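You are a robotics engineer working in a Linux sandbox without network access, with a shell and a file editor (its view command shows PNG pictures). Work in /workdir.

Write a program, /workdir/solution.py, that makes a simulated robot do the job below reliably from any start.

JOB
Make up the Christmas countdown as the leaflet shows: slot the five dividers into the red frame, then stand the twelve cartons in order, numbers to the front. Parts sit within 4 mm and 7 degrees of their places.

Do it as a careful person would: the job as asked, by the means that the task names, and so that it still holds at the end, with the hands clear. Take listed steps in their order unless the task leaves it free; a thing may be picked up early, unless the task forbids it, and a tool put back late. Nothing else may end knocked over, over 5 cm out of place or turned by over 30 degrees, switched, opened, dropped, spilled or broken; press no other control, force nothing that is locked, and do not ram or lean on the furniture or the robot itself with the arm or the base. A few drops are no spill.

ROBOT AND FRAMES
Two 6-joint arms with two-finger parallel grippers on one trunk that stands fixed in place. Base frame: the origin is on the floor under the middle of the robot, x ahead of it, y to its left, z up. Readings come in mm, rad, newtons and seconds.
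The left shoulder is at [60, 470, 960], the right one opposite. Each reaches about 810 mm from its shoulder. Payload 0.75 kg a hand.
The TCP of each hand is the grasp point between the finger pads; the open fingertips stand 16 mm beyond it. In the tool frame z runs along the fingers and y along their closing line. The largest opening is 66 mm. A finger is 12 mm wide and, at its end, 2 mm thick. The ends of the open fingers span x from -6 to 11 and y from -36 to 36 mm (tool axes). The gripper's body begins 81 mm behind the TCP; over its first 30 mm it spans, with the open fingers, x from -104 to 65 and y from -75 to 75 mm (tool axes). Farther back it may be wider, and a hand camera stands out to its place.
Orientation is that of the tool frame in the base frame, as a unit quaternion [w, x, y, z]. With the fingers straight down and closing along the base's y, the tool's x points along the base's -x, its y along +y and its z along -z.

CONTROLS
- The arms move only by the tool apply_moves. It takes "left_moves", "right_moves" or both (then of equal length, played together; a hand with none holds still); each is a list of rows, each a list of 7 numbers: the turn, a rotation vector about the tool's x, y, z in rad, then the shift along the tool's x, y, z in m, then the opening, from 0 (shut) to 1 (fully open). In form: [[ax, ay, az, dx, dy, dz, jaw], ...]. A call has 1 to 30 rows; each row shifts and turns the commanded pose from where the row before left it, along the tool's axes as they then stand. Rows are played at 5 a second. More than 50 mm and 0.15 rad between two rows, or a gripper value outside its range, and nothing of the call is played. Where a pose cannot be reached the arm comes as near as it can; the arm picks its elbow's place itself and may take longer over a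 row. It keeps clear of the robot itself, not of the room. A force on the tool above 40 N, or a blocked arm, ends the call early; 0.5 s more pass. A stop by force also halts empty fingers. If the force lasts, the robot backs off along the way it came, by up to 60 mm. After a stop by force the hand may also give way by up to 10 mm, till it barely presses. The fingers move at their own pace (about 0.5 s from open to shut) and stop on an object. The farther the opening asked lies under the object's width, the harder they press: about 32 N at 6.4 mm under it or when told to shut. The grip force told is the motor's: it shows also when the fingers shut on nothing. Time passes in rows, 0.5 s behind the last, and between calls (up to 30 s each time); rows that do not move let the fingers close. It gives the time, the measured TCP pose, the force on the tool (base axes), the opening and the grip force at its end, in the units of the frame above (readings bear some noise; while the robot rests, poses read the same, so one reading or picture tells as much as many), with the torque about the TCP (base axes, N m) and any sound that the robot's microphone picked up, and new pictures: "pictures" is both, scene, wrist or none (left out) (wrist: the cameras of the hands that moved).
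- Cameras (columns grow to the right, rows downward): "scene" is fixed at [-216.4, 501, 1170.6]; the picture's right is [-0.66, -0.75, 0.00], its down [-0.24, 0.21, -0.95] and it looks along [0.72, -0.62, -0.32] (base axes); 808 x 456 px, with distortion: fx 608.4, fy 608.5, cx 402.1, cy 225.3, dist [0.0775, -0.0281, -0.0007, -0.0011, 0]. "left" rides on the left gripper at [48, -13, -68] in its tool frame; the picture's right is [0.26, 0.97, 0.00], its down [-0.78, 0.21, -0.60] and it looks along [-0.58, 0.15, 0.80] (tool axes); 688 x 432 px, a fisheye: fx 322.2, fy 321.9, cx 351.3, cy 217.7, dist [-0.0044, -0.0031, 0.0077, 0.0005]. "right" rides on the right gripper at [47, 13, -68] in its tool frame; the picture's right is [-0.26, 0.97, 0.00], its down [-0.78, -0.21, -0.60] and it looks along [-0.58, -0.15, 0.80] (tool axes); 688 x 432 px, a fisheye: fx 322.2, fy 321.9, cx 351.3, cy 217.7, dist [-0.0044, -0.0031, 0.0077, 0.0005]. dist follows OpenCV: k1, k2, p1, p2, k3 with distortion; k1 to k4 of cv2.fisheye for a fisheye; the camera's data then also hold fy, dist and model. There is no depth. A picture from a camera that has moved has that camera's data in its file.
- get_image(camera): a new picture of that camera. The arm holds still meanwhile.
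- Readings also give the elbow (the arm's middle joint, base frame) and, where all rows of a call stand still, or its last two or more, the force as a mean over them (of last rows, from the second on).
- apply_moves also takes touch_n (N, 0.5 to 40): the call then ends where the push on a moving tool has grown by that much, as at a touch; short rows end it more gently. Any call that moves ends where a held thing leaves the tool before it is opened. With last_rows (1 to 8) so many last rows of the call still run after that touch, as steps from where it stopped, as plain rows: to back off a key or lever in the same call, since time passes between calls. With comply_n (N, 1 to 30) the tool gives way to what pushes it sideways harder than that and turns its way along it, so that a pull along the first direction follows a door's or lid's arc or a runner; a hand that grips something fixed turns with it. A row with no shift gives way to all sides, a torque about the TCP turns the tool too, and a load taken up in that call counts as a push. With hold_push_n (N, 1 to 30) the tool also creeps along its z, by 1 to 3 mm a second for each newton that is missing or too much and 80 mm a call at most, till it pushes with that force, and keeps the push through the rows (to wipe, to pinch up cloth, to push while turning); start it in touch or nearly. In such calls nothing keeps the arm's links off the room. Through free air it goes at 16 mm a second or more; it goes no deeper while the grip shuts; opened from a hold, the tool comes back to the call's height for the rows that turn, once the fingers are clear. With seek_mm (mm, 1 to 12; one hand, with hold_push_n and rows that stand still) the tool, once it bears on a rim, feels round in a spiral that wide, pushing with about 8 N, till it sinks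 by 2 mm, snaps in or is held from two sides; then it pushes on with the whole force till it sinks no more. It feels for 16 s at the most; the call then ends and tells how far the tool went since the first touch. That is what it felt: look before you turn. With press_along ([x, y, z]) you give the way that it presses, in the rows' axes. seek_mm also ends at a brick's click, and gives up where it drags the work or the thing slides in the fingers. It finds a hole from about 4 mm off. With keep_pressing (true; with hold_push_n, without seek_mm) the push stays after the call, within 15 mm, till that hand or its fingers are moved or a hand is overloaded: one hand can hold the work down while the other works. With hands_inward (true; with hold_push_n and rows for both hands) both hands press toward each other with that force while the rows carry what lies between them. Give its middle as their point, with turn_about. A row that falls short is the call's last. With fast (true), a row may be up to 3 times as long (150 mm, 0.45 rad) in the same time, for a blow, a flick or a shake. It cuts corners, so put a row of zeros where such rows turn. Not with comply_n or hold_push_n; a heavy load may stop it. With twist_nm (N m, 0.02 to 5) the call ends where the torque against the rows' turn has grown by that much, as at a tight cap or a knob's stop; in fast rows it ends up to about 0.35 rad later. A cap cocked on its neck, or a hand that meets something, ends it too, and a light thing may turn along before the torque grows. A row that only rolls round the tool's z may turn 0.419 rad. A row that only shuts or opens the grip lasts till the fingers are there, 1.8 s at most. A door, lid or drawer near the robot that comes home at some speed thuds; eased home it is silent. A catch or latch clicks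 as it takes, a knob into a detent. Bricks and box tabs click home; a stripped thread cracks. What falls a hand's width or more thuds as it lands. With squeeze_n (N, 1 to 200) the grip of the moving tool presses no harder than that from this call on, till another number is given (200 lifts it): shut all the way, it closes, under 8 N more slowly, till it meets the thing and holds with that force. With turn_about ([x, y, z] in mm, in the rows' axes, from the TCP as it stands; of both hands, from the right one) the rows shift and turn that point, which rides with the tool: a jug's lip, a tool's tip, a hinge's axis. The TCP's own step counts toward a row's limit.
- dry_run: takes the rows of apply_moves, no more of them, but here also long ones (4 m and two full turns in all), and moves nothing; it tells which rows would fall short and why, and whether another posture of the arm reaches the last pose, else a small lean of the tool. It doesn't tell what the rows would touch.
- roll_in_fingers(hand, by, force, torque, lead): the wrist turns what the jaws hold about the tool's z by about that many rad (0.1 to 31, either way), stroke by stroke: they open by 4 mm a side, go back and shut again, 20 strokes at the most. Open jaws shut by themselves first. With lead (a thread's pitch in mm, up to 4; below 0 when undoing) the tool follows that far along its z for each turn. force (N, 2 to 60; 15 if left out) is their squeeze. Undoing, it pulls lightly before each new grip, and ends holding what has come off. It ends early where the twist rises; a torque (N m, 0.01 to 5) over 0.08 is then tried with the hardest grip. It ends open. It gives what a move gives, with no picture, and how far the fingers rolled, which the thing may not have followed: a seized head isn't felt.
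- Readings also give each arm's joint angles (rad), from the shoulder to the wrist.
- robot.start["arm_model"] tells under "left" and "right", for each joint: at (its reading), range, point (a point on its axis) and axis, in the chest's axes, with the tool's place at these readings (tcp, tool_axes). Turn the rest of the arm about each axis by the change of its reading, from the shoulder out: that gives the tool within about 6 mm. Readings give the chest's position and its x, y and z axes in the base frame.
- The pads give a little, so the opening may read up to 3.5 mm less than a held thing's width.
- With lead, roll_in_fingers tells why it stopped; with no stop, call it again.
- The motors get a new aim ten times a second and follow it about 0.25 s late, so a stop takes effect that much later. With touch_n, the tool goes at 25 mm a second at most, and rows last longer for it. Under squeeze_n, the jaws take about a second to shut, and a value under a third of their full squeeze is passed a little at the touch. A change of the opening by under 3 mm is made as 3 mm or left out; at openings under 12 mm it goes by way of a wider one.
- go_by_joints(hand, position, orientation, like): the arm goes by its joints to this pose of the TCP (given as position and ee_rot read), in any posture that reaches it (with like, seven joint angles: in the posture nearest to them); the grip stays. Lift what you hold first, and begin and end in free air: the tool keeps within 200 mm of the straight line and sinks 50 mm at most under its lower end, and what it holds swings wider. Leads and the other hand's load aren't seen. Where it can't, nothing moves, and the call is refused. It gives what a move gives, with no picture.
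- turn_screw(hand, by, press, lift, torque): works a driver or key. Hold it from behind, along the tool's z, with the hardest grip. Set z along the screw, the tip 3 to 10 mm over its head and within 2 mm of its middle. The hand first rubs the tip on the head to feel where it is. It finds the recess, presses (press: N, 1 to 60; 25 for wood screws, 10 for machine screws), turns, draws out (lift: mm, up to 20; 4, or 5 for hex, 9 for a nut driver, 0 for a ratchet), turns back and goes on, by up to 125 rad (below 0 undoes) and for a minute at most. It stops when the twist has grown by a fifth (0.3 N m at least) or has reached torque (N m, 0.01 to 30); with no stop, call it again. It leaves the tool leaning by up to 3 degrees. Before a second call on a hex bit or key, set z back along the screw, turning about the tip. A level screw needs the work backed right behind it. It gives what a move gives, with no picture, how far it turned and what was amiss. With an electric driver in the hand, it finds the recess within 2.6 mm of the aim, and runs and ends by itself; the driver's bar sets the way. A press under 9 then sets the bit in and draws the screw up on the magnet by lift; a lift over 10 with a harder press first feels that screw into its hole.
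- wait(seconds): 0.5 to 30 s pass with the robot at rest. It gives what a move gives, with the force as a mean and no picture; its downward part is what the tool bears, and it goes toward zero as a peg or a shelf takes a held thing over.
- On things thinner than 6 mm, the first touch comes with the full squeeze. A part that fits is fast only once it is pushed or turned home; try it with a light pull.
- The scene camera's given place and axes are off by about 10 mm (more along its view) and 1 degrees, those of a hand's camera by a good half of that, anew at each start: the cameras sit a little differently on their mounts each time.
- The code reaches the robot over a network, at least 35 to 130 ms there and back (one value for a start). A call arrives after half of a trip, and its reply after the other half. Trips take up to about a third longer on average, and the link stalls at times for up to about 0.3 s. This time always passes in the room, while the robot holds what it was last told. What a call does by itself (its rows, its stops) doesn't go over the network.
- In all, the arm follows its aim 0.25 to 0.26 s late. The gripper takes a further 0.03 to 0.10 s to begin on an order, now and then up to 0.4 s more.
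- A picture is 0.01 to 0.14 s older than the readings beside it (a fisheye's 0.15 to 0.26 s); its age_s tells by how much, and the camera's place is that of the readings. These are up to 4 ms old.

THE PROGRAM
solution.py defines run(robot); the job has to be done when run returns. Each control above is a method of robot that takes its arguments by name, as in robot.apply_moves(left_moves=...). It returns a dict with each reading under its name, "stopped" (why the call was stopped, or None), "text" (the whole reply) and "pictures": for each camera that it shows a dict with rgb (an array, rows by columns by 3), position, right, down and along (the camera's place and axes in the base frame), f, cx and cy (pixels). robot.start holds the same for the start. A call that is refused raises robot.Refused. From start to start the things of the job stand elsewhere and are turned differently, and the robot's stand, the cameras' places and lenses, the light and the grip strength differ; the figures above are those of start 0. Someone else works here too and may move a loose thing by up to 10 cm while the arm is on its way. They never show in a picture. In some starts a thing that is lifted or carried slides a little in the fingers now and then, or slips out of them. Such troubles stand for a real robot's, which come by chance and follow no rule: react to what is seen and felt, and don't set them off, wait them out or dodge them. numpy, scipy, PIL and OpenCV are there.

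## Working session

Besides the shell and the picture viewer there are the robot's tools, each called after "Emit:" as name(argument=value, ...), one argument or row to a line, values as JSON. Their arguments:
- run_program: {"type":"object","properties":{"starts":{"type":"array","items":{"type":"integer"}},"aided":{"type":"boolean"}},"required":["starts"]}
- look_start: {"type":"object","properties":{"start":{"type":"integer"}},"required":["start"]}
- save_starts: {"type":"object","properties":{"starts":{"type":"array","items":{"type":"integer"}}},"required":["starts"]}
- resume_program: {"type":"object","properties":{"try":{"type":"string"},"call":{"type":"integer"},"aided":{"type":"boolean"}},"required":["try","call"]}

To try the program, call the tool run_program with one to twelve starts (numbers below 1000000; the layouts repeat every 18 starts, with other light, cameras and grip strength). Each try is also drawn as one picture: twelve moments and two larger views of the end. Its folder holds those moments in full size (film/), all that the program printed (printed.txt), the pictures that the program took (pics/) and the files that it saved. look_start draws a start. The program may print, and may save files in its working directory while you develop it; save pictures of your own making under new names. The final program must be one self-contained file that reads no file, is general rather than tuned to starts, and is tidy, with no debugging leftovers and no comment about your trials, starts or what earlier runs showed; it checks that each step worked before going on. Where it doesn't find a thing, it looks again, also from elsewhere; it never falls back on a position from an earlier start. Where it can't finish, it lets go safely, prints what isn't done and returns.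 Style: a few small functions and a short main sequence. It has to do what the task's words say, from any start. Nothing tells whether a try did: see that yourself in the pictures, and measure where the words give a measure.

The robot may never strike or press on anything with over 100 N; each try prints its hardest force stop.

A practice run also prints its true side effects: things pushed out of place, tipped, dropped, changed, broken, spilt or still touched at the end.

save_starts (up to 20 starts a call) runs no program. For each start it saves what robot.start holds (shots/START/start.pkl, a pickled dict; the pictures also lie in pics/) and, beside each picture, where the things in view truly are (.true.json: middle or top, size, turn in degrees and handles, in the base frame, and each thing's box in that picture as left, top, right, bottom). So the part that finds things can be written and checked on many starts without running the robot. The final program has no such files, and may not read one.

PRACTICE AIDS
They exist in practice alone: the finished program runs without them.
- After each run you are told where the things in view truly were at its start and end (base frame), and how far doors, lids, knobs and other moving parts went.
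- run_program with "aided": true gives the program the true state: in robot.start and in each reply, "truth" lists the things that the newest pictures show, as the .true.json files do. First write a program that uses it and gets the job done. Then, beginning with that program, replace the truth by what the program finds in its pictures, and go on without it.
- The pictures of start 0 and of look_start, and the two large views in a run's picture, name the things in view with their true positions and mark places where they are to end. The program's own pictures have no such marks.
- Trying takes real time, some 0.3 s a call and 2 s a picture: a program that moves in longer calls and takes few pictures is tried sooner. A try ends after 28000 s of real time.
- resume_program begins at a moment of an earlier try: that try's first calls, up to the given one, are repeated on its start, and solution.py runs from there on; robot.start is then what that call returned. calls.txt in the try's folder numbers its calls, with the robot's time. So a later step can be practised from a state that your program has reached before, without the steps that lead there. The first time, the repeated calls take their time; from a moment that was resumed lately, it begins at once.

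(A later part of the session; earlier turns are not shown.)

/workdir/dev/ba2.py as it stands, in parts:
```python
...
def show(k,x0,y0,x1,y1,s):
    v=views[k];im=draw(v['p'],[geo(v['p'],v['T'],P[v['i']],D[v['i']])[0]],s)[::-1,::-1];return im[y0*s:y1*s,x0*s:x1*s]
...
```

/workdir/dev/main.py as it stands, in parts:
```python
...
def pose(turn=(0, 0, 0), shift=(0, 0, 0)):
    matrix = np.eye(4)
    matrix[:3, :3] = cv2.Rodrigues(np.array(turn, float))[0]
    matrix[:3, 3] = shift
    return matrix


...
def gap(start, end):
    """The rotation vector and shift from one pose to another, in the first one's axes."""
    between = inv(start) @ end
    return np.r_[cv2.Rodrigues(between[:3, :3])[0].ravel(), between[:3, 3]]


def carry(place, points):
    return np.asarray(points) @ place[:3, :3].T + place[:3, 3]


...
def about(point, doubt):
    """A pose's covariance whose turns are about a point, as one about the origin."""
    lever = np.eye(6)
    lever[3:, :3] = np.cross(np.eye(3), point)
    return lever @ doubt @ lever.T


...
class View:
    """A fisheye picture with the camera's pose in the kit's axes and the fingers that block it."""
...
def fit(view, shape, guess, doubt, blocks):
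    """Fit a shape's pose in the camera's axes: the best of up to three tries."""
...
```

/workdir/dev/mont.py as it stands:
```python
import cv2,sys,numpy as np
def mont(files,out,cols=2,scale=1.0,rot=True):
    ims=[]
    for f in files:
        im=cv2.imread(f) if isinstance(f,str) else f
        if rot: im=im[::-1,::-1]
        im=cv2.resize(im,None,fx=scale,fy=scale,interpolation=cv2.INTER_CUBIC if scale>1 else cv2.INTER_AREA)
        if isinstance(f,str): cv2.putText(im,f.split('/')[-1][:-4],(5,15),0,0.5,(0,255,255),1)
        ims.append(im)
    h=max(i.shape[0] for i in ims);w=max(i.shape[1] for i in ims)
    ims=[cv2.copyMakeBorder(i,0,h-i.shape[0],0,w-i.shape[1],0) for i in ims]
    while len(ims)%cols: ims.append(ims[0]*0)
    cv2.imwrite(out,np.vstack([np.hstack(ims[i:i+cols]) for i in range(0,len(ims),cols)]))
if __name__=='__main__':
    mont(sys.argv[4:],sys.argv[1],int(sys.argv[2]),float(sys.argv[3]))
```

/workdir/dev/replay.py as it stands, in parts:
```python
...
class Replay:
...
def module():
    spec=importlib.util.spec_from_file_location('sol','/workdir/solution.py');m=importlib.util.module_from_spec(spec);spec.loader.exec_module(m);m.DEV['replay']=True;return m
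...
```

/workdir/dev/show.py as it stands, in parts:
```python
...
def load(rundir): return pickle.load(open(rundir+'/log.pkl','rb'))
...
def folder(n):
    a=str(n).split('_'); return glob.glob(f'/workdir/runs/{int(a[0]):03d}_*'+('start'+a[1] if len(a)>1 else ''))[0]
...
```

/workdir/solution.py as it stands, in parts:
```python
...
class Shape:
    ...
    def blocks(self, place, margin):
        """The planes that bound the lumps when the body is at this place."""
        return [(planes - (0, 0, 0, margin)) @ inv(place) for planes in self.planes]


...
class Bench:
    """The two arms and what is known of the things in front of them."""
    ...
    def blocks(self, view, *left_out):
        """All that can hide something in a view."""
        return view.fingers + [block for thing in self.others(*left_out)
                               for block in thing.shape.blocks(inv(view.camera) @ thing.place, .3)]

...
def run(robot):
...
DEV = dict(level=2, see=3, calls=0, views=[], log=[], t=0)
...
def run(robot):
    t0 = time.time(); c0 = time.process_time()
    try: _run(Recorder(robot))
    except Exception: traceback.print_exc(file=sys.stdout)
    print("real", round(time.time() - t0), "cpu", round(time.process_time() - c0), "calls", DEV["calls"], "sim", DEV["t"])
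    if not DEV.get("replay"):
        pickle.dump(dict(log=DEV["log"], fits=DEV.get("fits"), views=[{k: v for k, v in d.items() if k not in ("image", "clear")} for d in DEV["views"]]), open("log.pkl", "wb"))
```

View /workdir/start0/pics/000_scene.png

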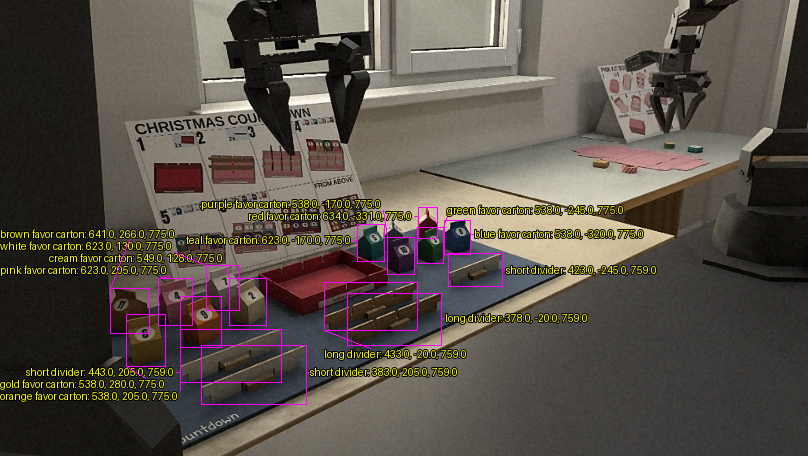

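View /workdir/runs/017_start9/film.png

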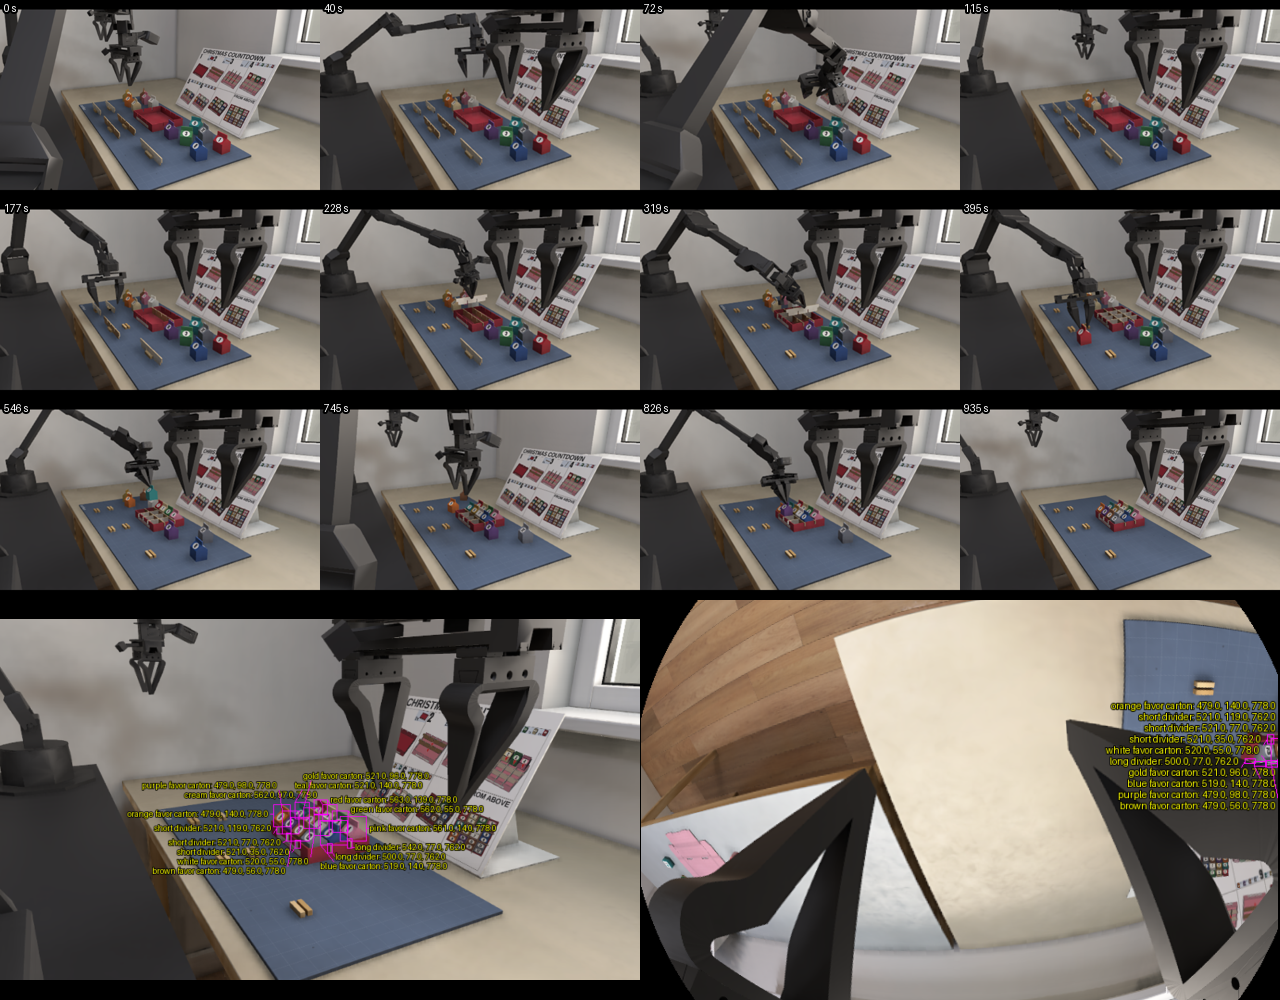

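```bash
cd /workdir && grep -v "^\[[0-9 ]*\] frame\|fingers\|candidate\|ease" runs/017_start9/notes.txt | sed -n 55,200p | cut -c1-170; grep "frame " runs/017_start9/notes.txt | awk 'NR%6==0' | sed 's/sd.*at/at/' | cut -c1-150
```

```text
[176 301] see short divider 0.45 [-0.05  0.2   0.42] [1.59 0.21 0.36]
[181 309] pinched 1.8 lean 43.3 along -8.7 height 21.2 lateral 0.2
[184 318] in hand 1 0.5 [-0.12  0.56 -0.02] [-0.1  -0.09 -0.62] sd [0.58 0.34 0.28] [0.17 0.76 0.52]
[187 322] in hand 1 0.53 [ 0.38 -0.22  0.16] [-0.06  0.36  0.29] sd [0.52 0.33 0.26] [0.17 0.72 0.52]
[198 334] in hand 1 0.3 [ 0.66 -0.59  0.41] [0.16 0.25 0.24] sd [1.   0.42 0.58] [0.32 2.53 0.65]
[198 334] down dip 0.0 end 4.0 lowest 3.1 [-0.24 -0.61  0.69] [0.56 0.05 0.61]
[202 341] see short divider 0.42 [-0.6   0.62 -0.22] [-0.33 -0.06  1.32]
[202 341] RESULT short divider True 0.42 [-0.33 -0.06  1.32] [-0.6   0.62 -0.22]
[202 341] plan carton 1 (red) right lean 15 along 0 cost 20 (0 + 0) direct 3847 to [-180. -110.    0.] twist 180
[205 354] see carton 1 (red) 0.64 [ 0.41  0.24 -0.13] [ 0.11 -0.05  0.37]
[210 360] pinched 1.8 lean 15.1 along 0.3 height 49.9 lateral 0.0
[213 366] in hand 1 0.68 [-0.07  0.05 -0.29] [-0.18  0.11 -0.17] sd [0.21 0.18 0.23] [0.12 0.14 0.29]
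[218 373] in hand 1 0.67 [-0.05 -0.04 -0.03] [0.08 0.1  0.24] sd [0.22 0.17 0.23] [0.12 0.14 0.29]
[218 373] down dip 0.0 end 1.0 lowest 1.4 [-0.13  1.41  1.52] [ 0.14 -0.24  0.21]
[222 378] see carton 1 (red) 0.68 [ 0.25 -0.15  0.02] [ 0.51 -1.11  1.  ]
[222 378] RESULT carton 1 (red) False 0.68 [ 0.51 -1.11  1.  ] [ 0.25 -0.15  0.02]
[222 378] plan carton 1 (red) left lean 15 along 0 cost 0 (0 + 0) direct 0 to [42. 63.  3.] twist 0
[225 390] see carton 1 (red) 0.72 [-0.41  0.17  0.43] [ 0.3   0.67 -0.33]
[230 397] pinched 1.8 lean 15.2 along -0.4 height 49.7 lateral 0.0
[233 402] in hand 1 0.67 [ 0.07 -0.21  0.04] [-0.06  0.34  0.29] sd [0.22 0.16 0.19] [0.09 0.15 0.32]
[236 406] in hand 1 0.58 [-0.13  0.41 -0.09] [-0.56  0.5   1.14] sd [0.23 0.17 0.2 ] [0.1  0.15 0.35]
[245 416] in hand 1 0.54 [ 0.66 -0.36  0.1 ] [ 0.64 -0.14 -1.32] sd [0.64 0.28 0.25] [0.18 0.54 0.41]
[245 416] down dip -0.0 end 4.0 lowest 3.1 [-0.08  0.52  0.35] [ 0.43 -0.39  0.34]
[249 421] see carton 1 (red) 0.6 [-0.17  0.1   0.58] [-0.24  0.18  0.92]
[249 421] RESULT carton 1 (red) True 0.6 [-0.24  0.18  0.92] [-0.17  0.1   0.58]
[249 421] plan carton 2 (cream) left lean 25 along 0 cost 1 (0 + 1) direct 1 to [42. 21.  3.] twist 0
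[251 426] see carton 2 (cream) 0.7 [-0.27  0.01  0.33] [-0.07  1.14  0.65]
[256 432] pinched 1.8 lean 24.7 along 0.7 height 49.0 lateral -0.9
[259 437] in hand 1 0.71 [ 0.06 -0.16 -0.04] [-0.16  0.21 -0.06] sd [0.23 0.15 0.18] [0.08 0.16 0.25]
[262 441] in hand 1 0.59 [ 0.02 -0.16 -0.03] [ 0.3  -0.52 -0.59] sd [0.27 0.16 0.21] [0.09 0.19 0.28]
[269 450] in hand 1 0.53 [-0.08  0.17  0.26] [-0.15  0.45  0.4 ] sd [0.56 0.19 0.24] [0.12 0.56 0.3 ]
[269 450] down dip -0.0 end 4.0 lowest 5.5 [-0.51  0.35  2.6 ] [-0.27  0.    0.28]
[273 454] see carton 2 (cream) 0.61 [-0.9  -0.25  0.16] [-0.64 -0.34  0.66]
[273 454] RESULT carton 2 (cream) True 0.61 [-0.64 -0.34  0.66] [-0.9  -0.25  0.16]
[273 454] plan carton 3 (green) left lean 48 along 0 cost 9 (7 + 2) direct 9 to [ 42. -21.   3.] twist 0
[275 460] see carton 3 (green) 0.53 [-0.11 -0.21  0.02] [ 0.59  0.08 -0.07]
[281 468] pinched 1.8 lean 48.5 along 0.2 height 50.6 lateral -0.3
[284 474] in hand 1 0.6 [ 0.12  0.04 -0.04] [0.01 0.21 0.25] sd [0.28 0.18 0.24] [0.12 0.23 0.15]
[287 478] in hand 1 0.6 [-0.05  0.07 -0.08] [-0.05  0.06  0.03] sd [0.29 0.17 0.26] [0.12 0.26 0.15]
[293 485] in hand 1 0.43 [ 0.26  0.34 -0.19] [-0.64  1.88  0.54] sd [0.41 0.57 0.35] [0.35 0.74 0.37]
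[293 485] down dip -0.0 end 4.0 lowest 3.6 [-1.29  2.01  0.8 ] [ 0.36  0.35 -0.03]
[297 490] see carton 3 (green) 0.46 [-0.34  0.05  0.21] [-0.89  0.08  0.62]
[297 490] RESULT carton 3 (green) True 0.46 [-0.89  0.08  0.62] [-0.34  0.05  0.21]
[297 490] plan carton 4 (pink) left lean 42 along 0 cost 6 (2 + 4) direct 6 to [ 42. -63.   3.] twist 0
[299 495] see carton 4 (pink) 0.63 [-0.18 -0.03  0.37] [-0.12  1.16  0.62]
[304 501] pinched 1.8 lean 42.0 along 0.2 height 52.0 lateral -0.2
[307 508] in hand 1 0.69 [ 0.15 -0.13 -0.12] [ 0.09 -0.05 -0.59] sd [0.24 0.17 0.21] [0.1  0.22 0.16]
[310 512] in hand 1 0.66 [-0.1   0.56  0.58] [-0.51  0.78  0.64] sd [0.28 0.17 0.23] [0.1  0.29 0.16]
[316 520] in hand 1 0.55 [ 0.24 -0.17 -0.88] [-0.11  0.75  0.11] sd [0.38 0.27 0.39] [0.23 0.81 0.32]
[316 520] down dip -0.0 end 4.0 lowest 3.9 [-0.68  2.04  1.03] [ 0.19 -0.25 -0.83]
[320 524] see carton 4 (pink) 0.64 [-0.82  0.02 -0.38] [-0.3   0.24  0.59]
[320 524] RESULT carton 4 (pink) True 0.64 [-0.3   0.24  0.59] [-0.82  0.02 -0.38]
[320 524] plan carton 5 (teal) left lean 48 along 9 cost 28 (25 + 3) direct 28 to [ 0. 63.  3.] twist 25
[322 530] see carton 5 (teal) 0.6 [0.   0.04 0.22] [ 0.08  1.32 -1.06]
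[329 539] pinched 1.8 lean 48.1 along 8.5 height 52.2 lateral 0.5
[332 546] in hand 1 0.61 [-4.6   0.15 -0.37] [-0.2  -4.59  3.12] sd [0.32 0.21 0.28] [0.13 0.23 0.2 ]
[335 550] in hand 1 0.63 [ 0.36 -0.35 -0.1 ] [ 0.32 -0.24 -0.35] sd [0.3  0.2  0.25] [0.11 0.21 0.18]
[341 558] in hand 1 0.57 [-0.26 -0.07  0.  ] [ 0.08 -0.48 -0.07] sd [0.4  0.36 0.29] [0.23 0.59 0.21]
[341 558] down dip -0.0 end 4.0 lowest 3.1 [-1.01  0.03  0.52] [-0.49 -0.97 -0.1 ]
[345 563] see carton 5 (teal) 0.56 [-0.58  0.1  -0.09] [-0.97 -0.66 -0.04]
[345 563] RESULT carton 5 (teal) True 0.56 [-0.97 -0.66 -0.04] [-0.58  0.1  -0.09]
[345 563] plan carton 6 (gold) left lean 15 along 0 cost 0 (0 + 0) direct 0 to [ 0. 21.  3.] twist 0
[347 568] see carton 6 (gold) 0.69 [-0.04  0.32  0.38] [-0.64  0.48  0.95]
[352 574] pinched 1.8 lean 15.0 along 0.8 height 49.6 lateral -0.5
[355 581] in hand 1 0.58 [0.08 0.57 0.3 ] [-0.44  0.38  0.2 ] sd [0.25 0.2  0.24] [0.14 0.18 0.4 ]
[358 584] in hand 1 0.59 [-0.16 -0.44 -0.5 ] [ 0.22 -0.13 -0.12] sd [0.24 0.19 0.21] [0.12 0.17 0.37]
[365 593] in hand 1 0.52 [0.32 0.04 0.08] [-0.06  0.33 -0.01] sd [0.58 0.24 0.24] [0.16 0.46 0.42]
[365 593] down dip -0.0 end 4.0 lowest 4.7 [ 0.28 -0.63  1.9 ] [ 0.19 -0.36 -0.04]
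[369 599] see carton 6 (gold) 0.59 [0.07 0.33 0.28] [-0.27 -0.67  1.81]
[369 599] RESULT carton 6 (gold) True 0.59 [-0.27 -0.67  1.81] [0.07 0.33 0.28]
[369 599] plan carton 7 (white) left lean 25 along 0 cost 0 (0 + 0) direct 0 to [  0. -21.   3.] twist 0
[371 603] see carton 7 (white) 0.66 [-0.08  0.17  0.71] [-0.43  0.89  1.15]
[376 610] pinched 1.8 lean 25.3 along 0.8 height 50.7 lateral 1.0
[379 615] in hand 1 0.65 [ 0.04 -0.3  -0.07] [-0.02  0.39 -0.12] sd [0.22 0.15 0.18] [0.08 0.17 0.25]
[382 619] in hand 1 0.63 [-0.37  0.15  0.08] [-0.17  0.01  0.4 ] sd [0.25 0.15 0.18] [0.08 0.18 0.26]
[389 627] BLOCKED at 29 lowest 28.5
[390 628] in hand 1 0.56 [0.26 0.23 0.01] [-0.24  0.21 -0.04] sd [0.29 0.16 0.19] [0.08 0.22 0.27]
[393 632] in hand 1 0.67 [ 0.01 -0.18 -0.06] [ 0.2  -0.06 -0.07] sd [0.23 0.15 0.18] [0.08 0.17 0.26]
[396 636] in hand 1 0.63 [-0.23 -0.07  0.02] [ 0.05 -0.14  0.09] sd [0.25 0.15 0.18] [0.08 0.18 0.27]
[402 644] in hand 1 0.51 [ 0.24  0.12 -0.02] [ 0.    0.14 -0.21] sd [0.5  0.21 0.24] [0.12 0.55 0.31]
[402 644] down dip -0.0 end 4.0 lowest 4.2 [-0.32 -1.21  1.28] [-0.1  -0.11 -0.15]
[406 649] see carton 7 (white) 0.6 [-0.26  0.07 -0.1 ] [-0.4  -0.86  1.77]
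[406 649] RESULT carton 7 (white) True 0.6 [-0.4  -0.86  1.77] [-0.26  0.07 -0.1 ]
[406 649] plan carton 8 (blue) right lean 42 along 0 cost 4 (2 + 2) direct 4 to [  0. -63.   3.] twist 180
[409 661] see carton 8 (blue) 0.57 [ 0.08 -0.1  -0.71] [-0.18 -0.39  0.35]
[416 670] pinched 1.8 lean 41.1 along 0.2 height 51.7 lateral -1.2
[419 675] in hand 1 0.64 [-0.19  0.04 -0.43] [-0.1  0.4  0.4] sd [0.22 0.17 0.24] [0.11 0.18 0.14]
[422 679] in hand 1 0.6 [ 0.24  0.06 -0.04] [-0.07  0.11 -0.09] sd [0.24 0.17 0.25] [0.11 0.18 0.15]
[428 686] in hand 1 0.52 [-0.56  0.04  0.29] [ 0.02 -0.37  0.19] sd [0.29 0.24 0.27] [0.15 0.43 0.16]
[428 686] down dip -0.0 end 4.0 lowest 3.5 [1.22 0.12 0.65] [ 0.07 -0.3   0.27]
[432 691] see carton 8 (blue) 0.49 [ 0.02 -0.15  0.35] [-1.07 -0.34  0.51]
[432 691] RESULT carton 8 (blue) True 0.49 [-1.07 -0.34  0.51] [ 0.02 -0.15  0.35]
[432 691] plan carton 9 (orange) left lean 15 along 0 cost 0 (0 + 0) direct 0 to [-42.  63.   3.] twist 0
[435 703] see carton 9 (orange) 0.07 [ 0.23 -0.35 -8.6 ] [-9.11 -2.3   0.15]
[435 703] see carton 9 (orange) 0.1 [ -0.07   0.   -14.58] [-9.74 10.83  0.39]
[435 703] TROUBLE carton 9 (orange) is not where it was
[467 761] see trial 0.46 [ 0.02 -0.05 -0.74] [-0.62 -0.33  0.12]
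[467 761] see trial 0.52 [-0.03 -0.11 -0.67] [ 0.2  -0.42  0.17]
[467 761] see trial 0.52 [ 0.02 -0.01 -0.11] [-0.47 -0.28 -0.08]
[467 761] see trial 0.51 [ 0.12 -0.06 -4.21] [ 0.24 -1.24  0.1 ]
[467 761] see trial 0.43 [ 0.09 -0.02 -4.42] [ 0.5  -1.59 -0.09]
[467 761] see trial 0.56 [ 0.06 -0.14 -3.53] [ 0.75 -1.   -0.05]
[467 761] see trial 0.53 [ 0.06 -0.04 -4.42] [ 1.07 -0.51  0.07]
[467 761] see trial 0.51 [ 0.02  0.07 -4.32] [ 0.85 -0.53  0.15]
[467 761] see trial 0.58 [ 0.07 -0.13 -4.39] [ 0.78 -0.53 -0.11]
[467 761] see trial 0.56 [-0.1   0.02  0.9 ] [-0.65  0.01  0.32]
[467 761] see trial 0.59 [-0.06 -0.14  0.88] [-1.39  0.41  0.09]
[467 761] see trial 0.54 [-0.03  0.01  1.3 ] [-0.6   0.01  0.22]
[467 761] see trial 0.17 [0.01 0.   1.37] [ 1.52 -1.89  0.1 ]
[467 761] see trial 0.26 [ 0.01 -0.    4.8 ] [-0.47 -0.03  0.01]
[467 761] see trial 0.08 [-0.02 -0.09  3.58] [-4.61  1.45  0.41]
[467 761] see trial 0.2 [ 0.02 -0.07  0.36] [ 1.65 -1.04  0.14]
[467 761] see trial 0.18 [-0.05  0.03  0.13] [2.44 3.14 0.13]
[467 761] see trial 0.18 [-0.02 -0.03  3.31] [-1.3   0.95  0.12]
[467 761] see trial 0.09 [-0.01  0.15 -3.05] [6.22 1.63 0.37]
[467 761] see trial 0.14 [-0.07  0.11 -1.21] [4.81 4.81 0.85]
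[467 761] see trial 0.15 [-0.03  0.14  0.02] [ 6.07  2.73 -0.08]
[467 761] see trial 0.16 [0.05 0.03 0.41] [-0.6  -2.55 -0.1 ]
[467 761] see trial 0.17 [-0.02  0.07 -0.11] [ 0.54  1.37 -0.05]
[467 761] see trial 0.08 [-0.01 -0.02 -2.  ] [-3.19  0.85 -0.  ]
[467 761] see trial 0.15 [-0.02  0.14 -0.95] [4.55 0.45 0.15]
[467 761] see trial 0.09 [ 0.02  0.09 -3.43] [ 4.74 -0.18  0.16]
[467 761] see trial 0.1 [-0.06  0.    7.58] [1.6  1.63 0.31]
[467 761] assigned carton 9 (orange) (array([469. , 228.2, 744.7]), 10.8) 0.03
[467 761] assigned carton 10 (purple) (array([482.7, -72.5, 745.6]), -4.5) 0.15
[467 761] assigned carton 11 (brown) (array([586.6, 369.4, 744.2]), -30.8) 0.1
[467 761] assigned carton 12 (grey) (array([ 568.3, -147.3,  745.8]), -13.6) 0.07
[467 761] plan carton 9 (orange) left lean 15 along 0 cost 0 (0 + 0) direct 0 to [-42.  63.   3.] twist 0
[470 773] see carton 9 (orange) 0.73 [-0.   -0.02  0.25] [0.03 0.01 0.94]
[475 780] pinched 1.8 lean 15.0 along 0.3 height 50.3 lateral 0.0
[478 784] in hand 1 0.59 [-0.01 -0.31  0.06] [ 0.05 -0.04 -0.46] sd [0.22 0.16 0.19] [0.09 0.16 0.35]
[481 788] in hand 1 0.64 [0.01 0.05 0.01] [-0.14  0.25  0.46] sd [0.22 0.16 0.18] [0.09 0.15 0.32]
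[488 796] in hand 1 0.6 [ 0.43  0.01 -0.05] [ 0.14  0.21 -0.3 ] sd [0.56 0.2  0.23] [0.11 0.46 0.38]
[488 796] down dip -0.0 end 4.0 lowest 3.5 [-0.79  0.68  0.67] [ 0.33  0.24 -0.21]
[492 801] see carton 9 (orange) 0.65 [-0.41  0.1  -0.23] [-0.72  0.1   1.07]
[492 801] RESULT carton 9 (orange) True 0.65 [-0.72  0.1   1.07] [-0.41  0.1  -0.23]
[492 801] plan carton 10 (purple) left lean 42 along 0 cost 6 (5 + 2) direct 6 to [-42.  21.   3.] twist 0
[494 806] see carton 10 (purple) 0.62 [-0.11  0.28  0.61] [-0.18  0.44  0.21]
[499 812] pinched 1.8 lean 41.6 along -1.2 height 50.8 lateral -1.3
[502 817] in hand 1 0.61 [-0.52  0.08  0.15] [-0.04 -0.89  0.43] sd [0.27 0.15 0.21] [0.09 0.22 0.17]
[505 821] in hand 1 0.53 [-0.01 -0.07 -0.19] [-0.    0.02  0.02] sd [0.28 0.16 0.22] [0.1  0.27 0.18]
[513 830] in hand 1 0.57 [ 0.16 -0.09 -0.02] [-0.01  0.59  0.25] sd [0.36 0.24 0.34] [0.19 0.65 0.26]
[513 830] down dip -0.0 end 4.0 lowest 4.3 [-0.36 -0.18  1.59] [ 0.58  0.25 -0.07]
[517 835] see carton 10 (purple) 0.56 [-0.24  0.11 -0.36] [-0.33 -0.37  1.1 ]
[517 835] RESULT carton 10 (purple) True 0.56 [-0.33 -0.37  1.1 ] [-0.24  0.11 -0.36]
[517 835] plan carton 11 (brown) left lean 15 along 0 cost 0 (0 + 0) direct 0 to [-42. -21.   3.] twist 0
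[12 24] frame left 1 0.69 [-0.11 -0.02  0.03] [-0.13  0.24  0.24] at [0. 0. 0.]
[26 59] frame right 1 0.73 [-0.18 -0.01 -0.25] [0.87 0.03 0.97] at [0. 0. 0.]
[38 84] frame right 1 0.43 [ 0.05 -0.    0.14] [-0.96 -0.98  0.28] at [0. 0. 0.]
[51 109] frame left 1 0.64 [ 0.06  0.04 -0.04] [0.23 0.16 0.24] at [0. 0. 0.]
[63 129] frame left 1 0.68 [0.04 0.02 0.02] [-0.02 -0.06 -0.2 ] at [0. 0. 0.]
[90 178] frame left 1 0.65 [-0.12 -0.05 -0.07] [-0.21  0.49 -0.58] at [ 0.07  0.18 -0.07]
[125 229] frame left 1 0.67 [-0.04 -0.02 -0.1 ] [-0.37  0.41 -0.01] at [-0.07  0.13 -0.2 ]
[158 276] frame left 1 0.73 [0.02 0.05 0.02] [-0.22  0.11 -0.24] at [-0.42  0.43 -0.01]
[187 322] frame left 1 0.76 [-0.09 -0.01 -0.05] [0.15 0.27 0.37] at [-0.49  1.31 -0.04]
[218 373] frame right 1 0.8 [ 0.01  0.03 -0.12] [ 0.05  0.11 -0.6 ] at [-0.34  2.09 -0.49]
[249 421] frame left 1 0.67 [-0.07  0.08 -0.04] [-0.19 -0.2   0.1 ] at [-0.88  3.26 -0.63]
[275 460] frame left 1 0 [0. 0. 0.] [0. 0. 0.] at [-1.14  4.14 -0.77]
[299 495] frame left 1 0.55 [-0.02 -0.04  0.03] [-0.13  0.01 -0.5 ] at [-1.19  4.4  -0.89]
[322 530] frame left 1 0 [0. 0. 0.] [ 0. -0. -0.] at [-1.09  5.34 -1.69]
[347 568] frame left 1 0.26 [-0.01  0.04  0.  ] [ 0.51 -0.18 -0.23] at [-1.08  5.63 -1.74]
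[371 603] frame left 1 0.67 [ 0.02 -0.03  0.04] [ 0.09  0.25 -0.38] at [-1.07  5.82 -1.9 ]
[402 644] frame left 1 0.5 [-0.03 -0.06  0.04] [-0.06  0.13 -0.03] at [-0.87  6.47 -2.45]
[432 691] frame right 1 0.76 [-0.03  0.05  0.01] [-0.06 -0.14  0.34] at [-0.69  6.47 -2.82]
[446 721] frame left 1 0.46 [ 0.01 -0.02  0.02] [ 0.2  -0.05  0.  ] at [-0.76  6.47 -3.14]
[457 745] frame right 1 0.4 [ 0.09 -0.08  0.07] [-0.46 -0.68  0.07] at [-0.77  6.51 -3.24]
[467 761] frame right 1 0.61 [ 0.05  0.09 -0.05] [0.3  0.28 0.37] at [-0.78  6.54 -3.3 ]
[494 806] frame left 1 0 [0. 0. 0.] [ 0. -0.  0.] at [-0.76  6.53 -3.27]
[517 835] frame left 1 0.62 [-0.05 -0.03 -0.  ] [-0.01  0.06  0.04] at [-0.74  6.57 -3.23]
[543 874] frame left 1 0.53 [-0.01 -0.04  0.08] [-0.02  0.33  0.05] at [-0.73  6.94 -3.66]
[576 924] frame right 1 0.81 [ 0.09 -0.02 -0.01] [-0.06 -0.07 -1.01] at [-0.66  6.93 -3.65]
```

```bash
cd /workdir/dev && python show.py 17_9 2 1.0 65 73 76 125 184 187
```

```text
(no output)
```

View /workdir/dev/a.png

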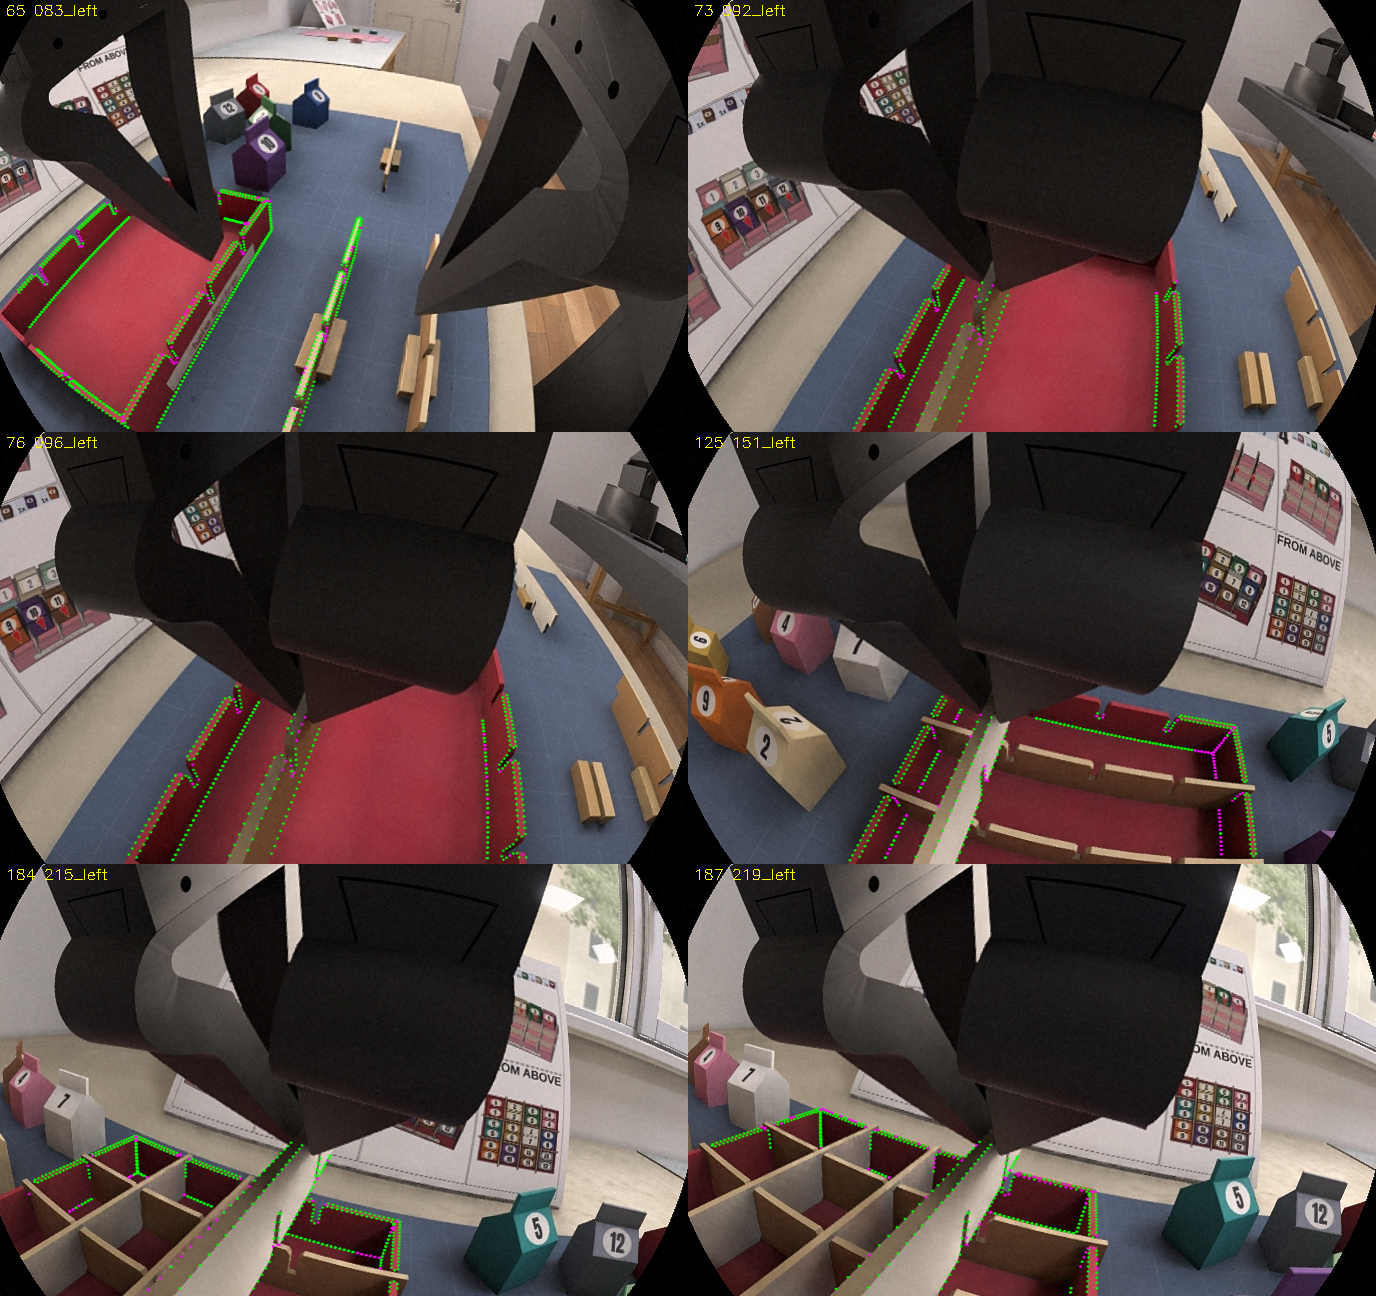

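```bash
cd /workdir/dev && cat > t30.py <<'E'
import replay,show,sys,pickle,importlib.util,numpy as np
def own(n):
    spec=importlib.util.spec_from_file_location('sol',show.folder(n)+'/solution.py');m=importlib.util.module_from_spec(spec);sys.modules['sol']=m;spec.loader.exec_module(m);m.DEV['replay']=True;return m
if __name__=='__main__':
  n=sys.argv[1]; last=int(sys.argv[2]); m=own(n); m.DEV['level']=0; r=replay.Replay(n,True); r.mod=m; out=[]
  pick=m.Bench.pick; held=m.Bench.see_held; st={}
  def p(s,t,h): pick(s,t,h); st['prior']=s.in_hand.copy(); st['n']=0; st['pinch']=h.pinch
  def sh(s,view,arm):
    st['n']+=1
    out.append(dict(call=m.DEV['calls'],n=st['n'],name=s.held.name,prior=st['prior'],pinch=st['pinch'],fingers=arm.fingers,blocks=s.blocks(view,s.held),view={k:v for k,v in view.__dict__.items()}))
    held(s,view,arm)
    if m.DEV['calls']>last: raise KeyboardInterrupt
  m.Bench.pick=p; m.Bench.see_held=sh
  try: m.run(r)
  except KeyboardInterrupt: pass
  for o in out: o['view']['image']=o['view']['image'].astype(np.float16)
  pickle.dump(out,open(f'held_{n}.pkl','wb')); print(len(out))
E
(python t30.py 17_9 340 | tail -3 &  python t30.py 17_0 420 | tail -3; wait); python t30.py 17_2 400 | tail -3
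```

```text
32
long divider does not go in
long divider is not where it was
58
long divider does not go in
short divider is not where it was
47
```

```bash
cd /workdir/dev && cat > t31.py <<'E'
import replay,sys,pickle,numpy as np
from numpy.linalg import inv
m=replay.module(); m.DEV['level']=0; np.set_printoptions(precision=1,suppress=True,linewidth=200)
for n in sys.argv[1:]:
  for o in pickle.load(open(f'held_{n}.pkl','rb')):
    if o['n']>2: continue
    v=m.View.__new__(m.View); v.__dict__.update(o['view']); v.image=v.image.astype(np.float32)
    shape={'long':m.LONG,'short':m.SHORT,'carton':m.CARTON}[o['name'].split()[0]]
    tip=m.carry(inv(o['prior'])@o['fingers'],m.FINGERTIP)
    def at(g): return np.r_[np.degrees(g[:3]),g[3:]+np.cross(g[:3],tip)]
    def both(prior):
        r=[]
        for sd in ([.01,.015,.015,.4,.8,.7],[.1,.03,.03,.5,4,4]):
            f=m.fit(v,shape,prior,m.about(tip,np.diag(sd)**2),o['blocks']); r.append('%.2f %s'%(f.quality,at(m.gap(o['prior'],f.place))))
        return r
    slip=m.pose(shift=tip)@m.pose((.07,0,0),(0,2,-2))@m.pose(shift=-tip)
    print(n,o['call'],o['name'][:5],'lean %.0f'%np.degrees(o['pinch'][0]),*both(o['prior']),'| slipped',*[x if i else x[:4] for i,x in enumerate(both(o['prior']@slip))])
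E
python t31.py 17_9 17_0 17_2
```

```text
17_9 73 long  lean 15 0.46 [-0.1 -0.1  0.1 -0.1  0.6 -0.2] 0.46 [ 0.1 -0.2  0.1 -0.1  0.9  0. ] | slipped 0.38 0.47 [ 1.  -0.2  0.3 -0.1  1.  -0.3]
17_9 76 long  lean 15 0.45 [ 0.  -0.1  0.1 -0.1  0.4 -0.2] 0.47 [ 1.2 -0.2  0.4 -0.   0.7 -0.6] | slipped 0.45 0.47 [ 1.8 -0.2  0.5  0.   0.8 -0.8]
17_9 98 long  lean 15 0.44 [ 0.1 -0.   0.   0.1  0.2  0.2] 0.44 [ 0.2 -0.2  0.1 -0.2  0.8  1.4] | slipped 0.39 0.45 [ 1.1 -0.3  0.3 -0.1  0.9  1. ]
17_9 101 long  lean 15 0.46 [ 0.1 -0.   0.   0.   0.2  0.2] 0.43 [ 1.5 -0.3  0.4 -0.1  0.7  0.7] | slipped 0.41 0.43 [ 2.1 -0.2  0.5  0.   0.7  0.4]
17_9 125 short lean 15 0.47 [ 0.2  0.5 -0.1  0.   0.   0.3] 0.45 [ 1.4  0.3  0.3 -0.1  0.3  1. ] | slipped 0.30 0.44 [ 2.3  0.3  0.5 -0.   0.1  0.5]
17_9 128 short lean 15 0.49 [ 0.2  0.5 -0.   0.   0.   0.4] 0.46 [ 1.8  0.2  0.4 -0.2  0.4  1.1] | slipped 0.34 0.45 [ 2.3  0.3  0.5 -0.1  0.3  0.8]
17_9 155 short lean 15 0.51 [ 0.1  0.4 -0.1 -0.   0.3  0.2] 0.49 [ 0.9  0.3  0.1 -0.1  0.6  0.7] | slipped 0.44 0.49 [ 1.7  0.3  0.4 -0.   0.5  0.3]
17_9 158 short lean 15 0.53 [ 0.1  0.4 -0.1 -0.   0.3  0.2] 0.52 [ 0.9  0.3  0.2 -0.2  0.7  1. ] | slipped 0.44 0.51 [ 1.6  0.3  0.3 -0.1  0.6  0.6]
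17_9 184 short lean 42 0.50 [-0.1  0.4 -0.  -0.   0.1 -0.4] 0.50 [-0.1  0.6 -0.   0.1 -0.1 -0.6] | slipped 0.38 0.50 [-0.   0.6  0.   0.1 -0.  -0.7]
17_9 187 short lean 42 0.53 [ 0.1  0.2  0.1 -0.1  0.3 -0.2] 0.54 [ 0.2  0.2  0.1 -0.1  0.4 -0.1] | slipped 0.42 0.55 [ 0.2  0.2  0.1 -0.1  0.5 -0.2]
17_9 213 carto lean 15 0.68 [-0.1  0.1 -0.3 -0.1  0.2 -0.2] 0.68 [-0.1  0.1 -0.3 -0.1  0.2 -0.2] | slipped 0.50 0.68 [-0.   0.1 -0.3 -0.1  0.1 -0.2]
17_9 218 carto lean 15 0.69 [-0.1  0.  -0.3 -0.1  0.3  0. ] 0.67 [-0.1  0.  -0.3 -0.1  0.3  0.1] | slipped 0.46 0.67 [-0.1  0.  -0.3 -0.1  0.3  0.1]
17_9 233 carto lean 15 0.67 [ 0.1 -0.2  0.  -0.2  0.2  0.2] 0.67 [ 0.1 -0.2  0.  -0.2  0.3  0.3] | slipped 0.39 0.67 [ 0.1 -0.2  0.  -0.2  0.3  0.3]
17_9 236 carto lean 15 0.58 [ 0.2  0.3 -0.2 -0.3  0.5  0.8] 0.59 [-0.1  0.2 -0.  -0.4  0.9  1.4] | slipped 0.36 0.59 [-0.1  0.2  0.  -0.5  1.   1.5]
17_9 259 carto lean 25 0.71 [ 0.1 -0.1 -0.  -0.3  0.2 -0.1] 0.71 [ 0.1 -0.2 -0.  -0.3  0.2 -0.1] | slipped 0.43 0.71 [ 0.1 -0.1 -0.  -0.3  0.2 -0.1]
17_9 262 carto lean 25 0.60 [-0.  -0.3 -0.  -0.1 -0.3 -0.6] 0.61 [ 0.  -0.3 -0.  -0.1 -0.4 -0.7] | slipped 0.44 0.43 [-1.3  1.4 -0.4 -1.2  2.9  3.6]
17_9 284 carto lean 48 0.60 [ 0.1  0.  -0.   0.1  0.1  0.2] 0.60 [ 0.1  0.  -0.   0.   0.1  0.2] | slipped 0.38 0.64 [-0.1  0.2  0.1  0.   0.4  0.4]
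17_9 287 carto lean 48 0.59 [ 0.1  0.1 -0.1  0.1  0.1  0.2] 0.59 [ 0.1  0.1 -0.1  0.1  0.2  0.3] | slipped 0.36 0.60 [ 0.1  0.1 -0.1  0.1  0.2  0.3]
17_9 307 carto lean 42 0.67 [ 0.1 -0.1 -0.1 -0.  -0.1 -0.5] 0.68 [ 0.1 -0.1 -0.1 -0.  -0.2 -0.6] | slipped 0.50 0.68 [ 0.2 -0.1 -0.1 -0.  -0.2 -0.6]
17_9 310 carto lean 42 0.63 [-0.1  0.1  0.1 -0.   0.4 -0.2] 0.65 [ 0.1  0.5  0.5 -0.   0.7  0.1] | slipped 0.44 0.63 [ 0.   0.5  0.4 -0.   0.7  0.1]
17_9 332 carto lean 48 0.42 [-1.6  0.5 -0.6  0.2 -2.   1.6] 0.61 [-4.6  0.2 -0.3  0.  -0.4  2.4] | slipped 0.33 0.55 [11.1 -0.4 -0.2 -0.6 -5.4  0.5]
17_9 335 carto lean 48 0.54 [-2.3 -0.1 -0.6  0.2 -2.7  1.6] 0.64 [-4.2 -0.2 -0.5 -0.  -1.1  2.1] | slipped 0.24 0.63 [-4.2 -0.2 -0.5  0.  -1.1  2.1]
17_0 74 long  lean 35 0.44 [ 0.1  0.3 -0.3  0.1  0.2  0.3] 0.44 [ 0.1  0.6 -0.3  0.3  1.3  1. ] | slipped 0.38 0.44 [ 0.3  0.6 -0.3  0.3  1.3  0.9]
17_0 77 long  lean 35 0.47 [ 0.2  0.3 -0.3  0.1  0.2  0.4] 0.52 [ 0.4  0.7 -0.4  0.4  1.8  1.3] | slipped 0.36 0.52 [ 0.6  0.7 -0.5  0.4  1.8  1.2]
17_0 341 long  lean 35 0.50 [ 0.3  0.1 -0.2  0.   0.1  0.9] 0.51 [ 0.4  0.6 -0.2  0.5  2.   2.1] | slipped 0.34 0.51 [ 0.5  0.6 -0.3  0.4  2.   2. ]
17_0 344 long  lean 35 0.44 [ 0.4  0.1 -0.3 -0.   0.1  0.9] 0.47 [ 0.7  0.7 -0.4  0.4  2.3  2.2] | slipped 0.32 0.47 [ 0.8  0.7 -0.4  0.4  2.2  2.1]
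17_0 421 long  lean 25 0.19 [-0.   0.5  0.1  0.  -0.4  0.4] 0.23 [-4.6  0.7 -1.  -0.1 -0.8  1.1] | slipped 0.16 0.21 [-1.5  1.   0.4  0.   0.1  0.9]
17_2 75 long  lean 15 0.34 [ 0.   0.2 -0.2 -0.1  0.2  0.2] 0.52 [ 2.4  0.6 -0.5  0.3  3.7  4.2] | slipped 0.34 0.51 [ 3.3  0.6 -0.7  0.2  3.8  3.7]
17_2 78 long  lean 15 0.33 [ 0.   0.1 -0.1 -0.1  0.2  0.2] 0.50 [ 2.5  0.5 -0.6  0.3  3.6  4. ] | slipped 0.33 0.38 [ 5.1  0.4 -1.   0.   0.4  2.5]
17_2 291 long  lean 15 0.45 [ 0.1  0.3 -0.2 -0.1 -0.3  0.4] 0.54 [ 2.9  0.7 -0.6  0.3  2.8  3.9] | slipped 0.28 0.39 [ 5.   0.6 -0.9  0.1 -0.5  2.6]
17_2 294 long  lean 15 0.43 [ 0.1  0.2 -0.1 -0.  -0.3  0.5] 0.44 [ 3.8  0.5 -0.8  0.2 -0.8  3.1] | slipped 0.29 0.38 [ 5.3  0.5 -0.9  0.1 -0.5  2.3]
17_2 334 short lean 25 0.45 [ 0.   0.5 -0.4 -0.   0.2  0.1] 0.51 [-0.7  0.5 -0.3 -0.1  0.8  1.1] | slipped 0.42 0.45 [ 0.4  0.5 -0.3 -0.1  0.6  0.3]
17_2 337 short lean 25 0.51 [ 0.   0.5 -0.4  0.   0.2  0.1] 0.49 [-0.5  0.5 -0.2 -0.1  0.9  1.2] | slipped 0.37 0.50 [ 0.   0.5 -0.2 -0.1  0.8  0.8]
17_2 398 short lean 25 0.32 [-0.2  0.3  0.7 -0.2  0.  -0.2] 0.30 [ -0.8   0.3   0.5  -0.1 -12.2   0.3] | slipped 0.33 0.35 [-0.4  0.5  0.6 -0.1  2.1 -0.7]
17_2 401 short lean 25 0.30 [-0.  -0.5  0.7 -0.1  0.   0. ] 0.27 [  5.2   5.9   2.2  -0.4 -12.1  -1.7] | slipped 0.30 0.34 [ 5.1  6.3  2.1 -0.7  4.5 -1.6]
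```

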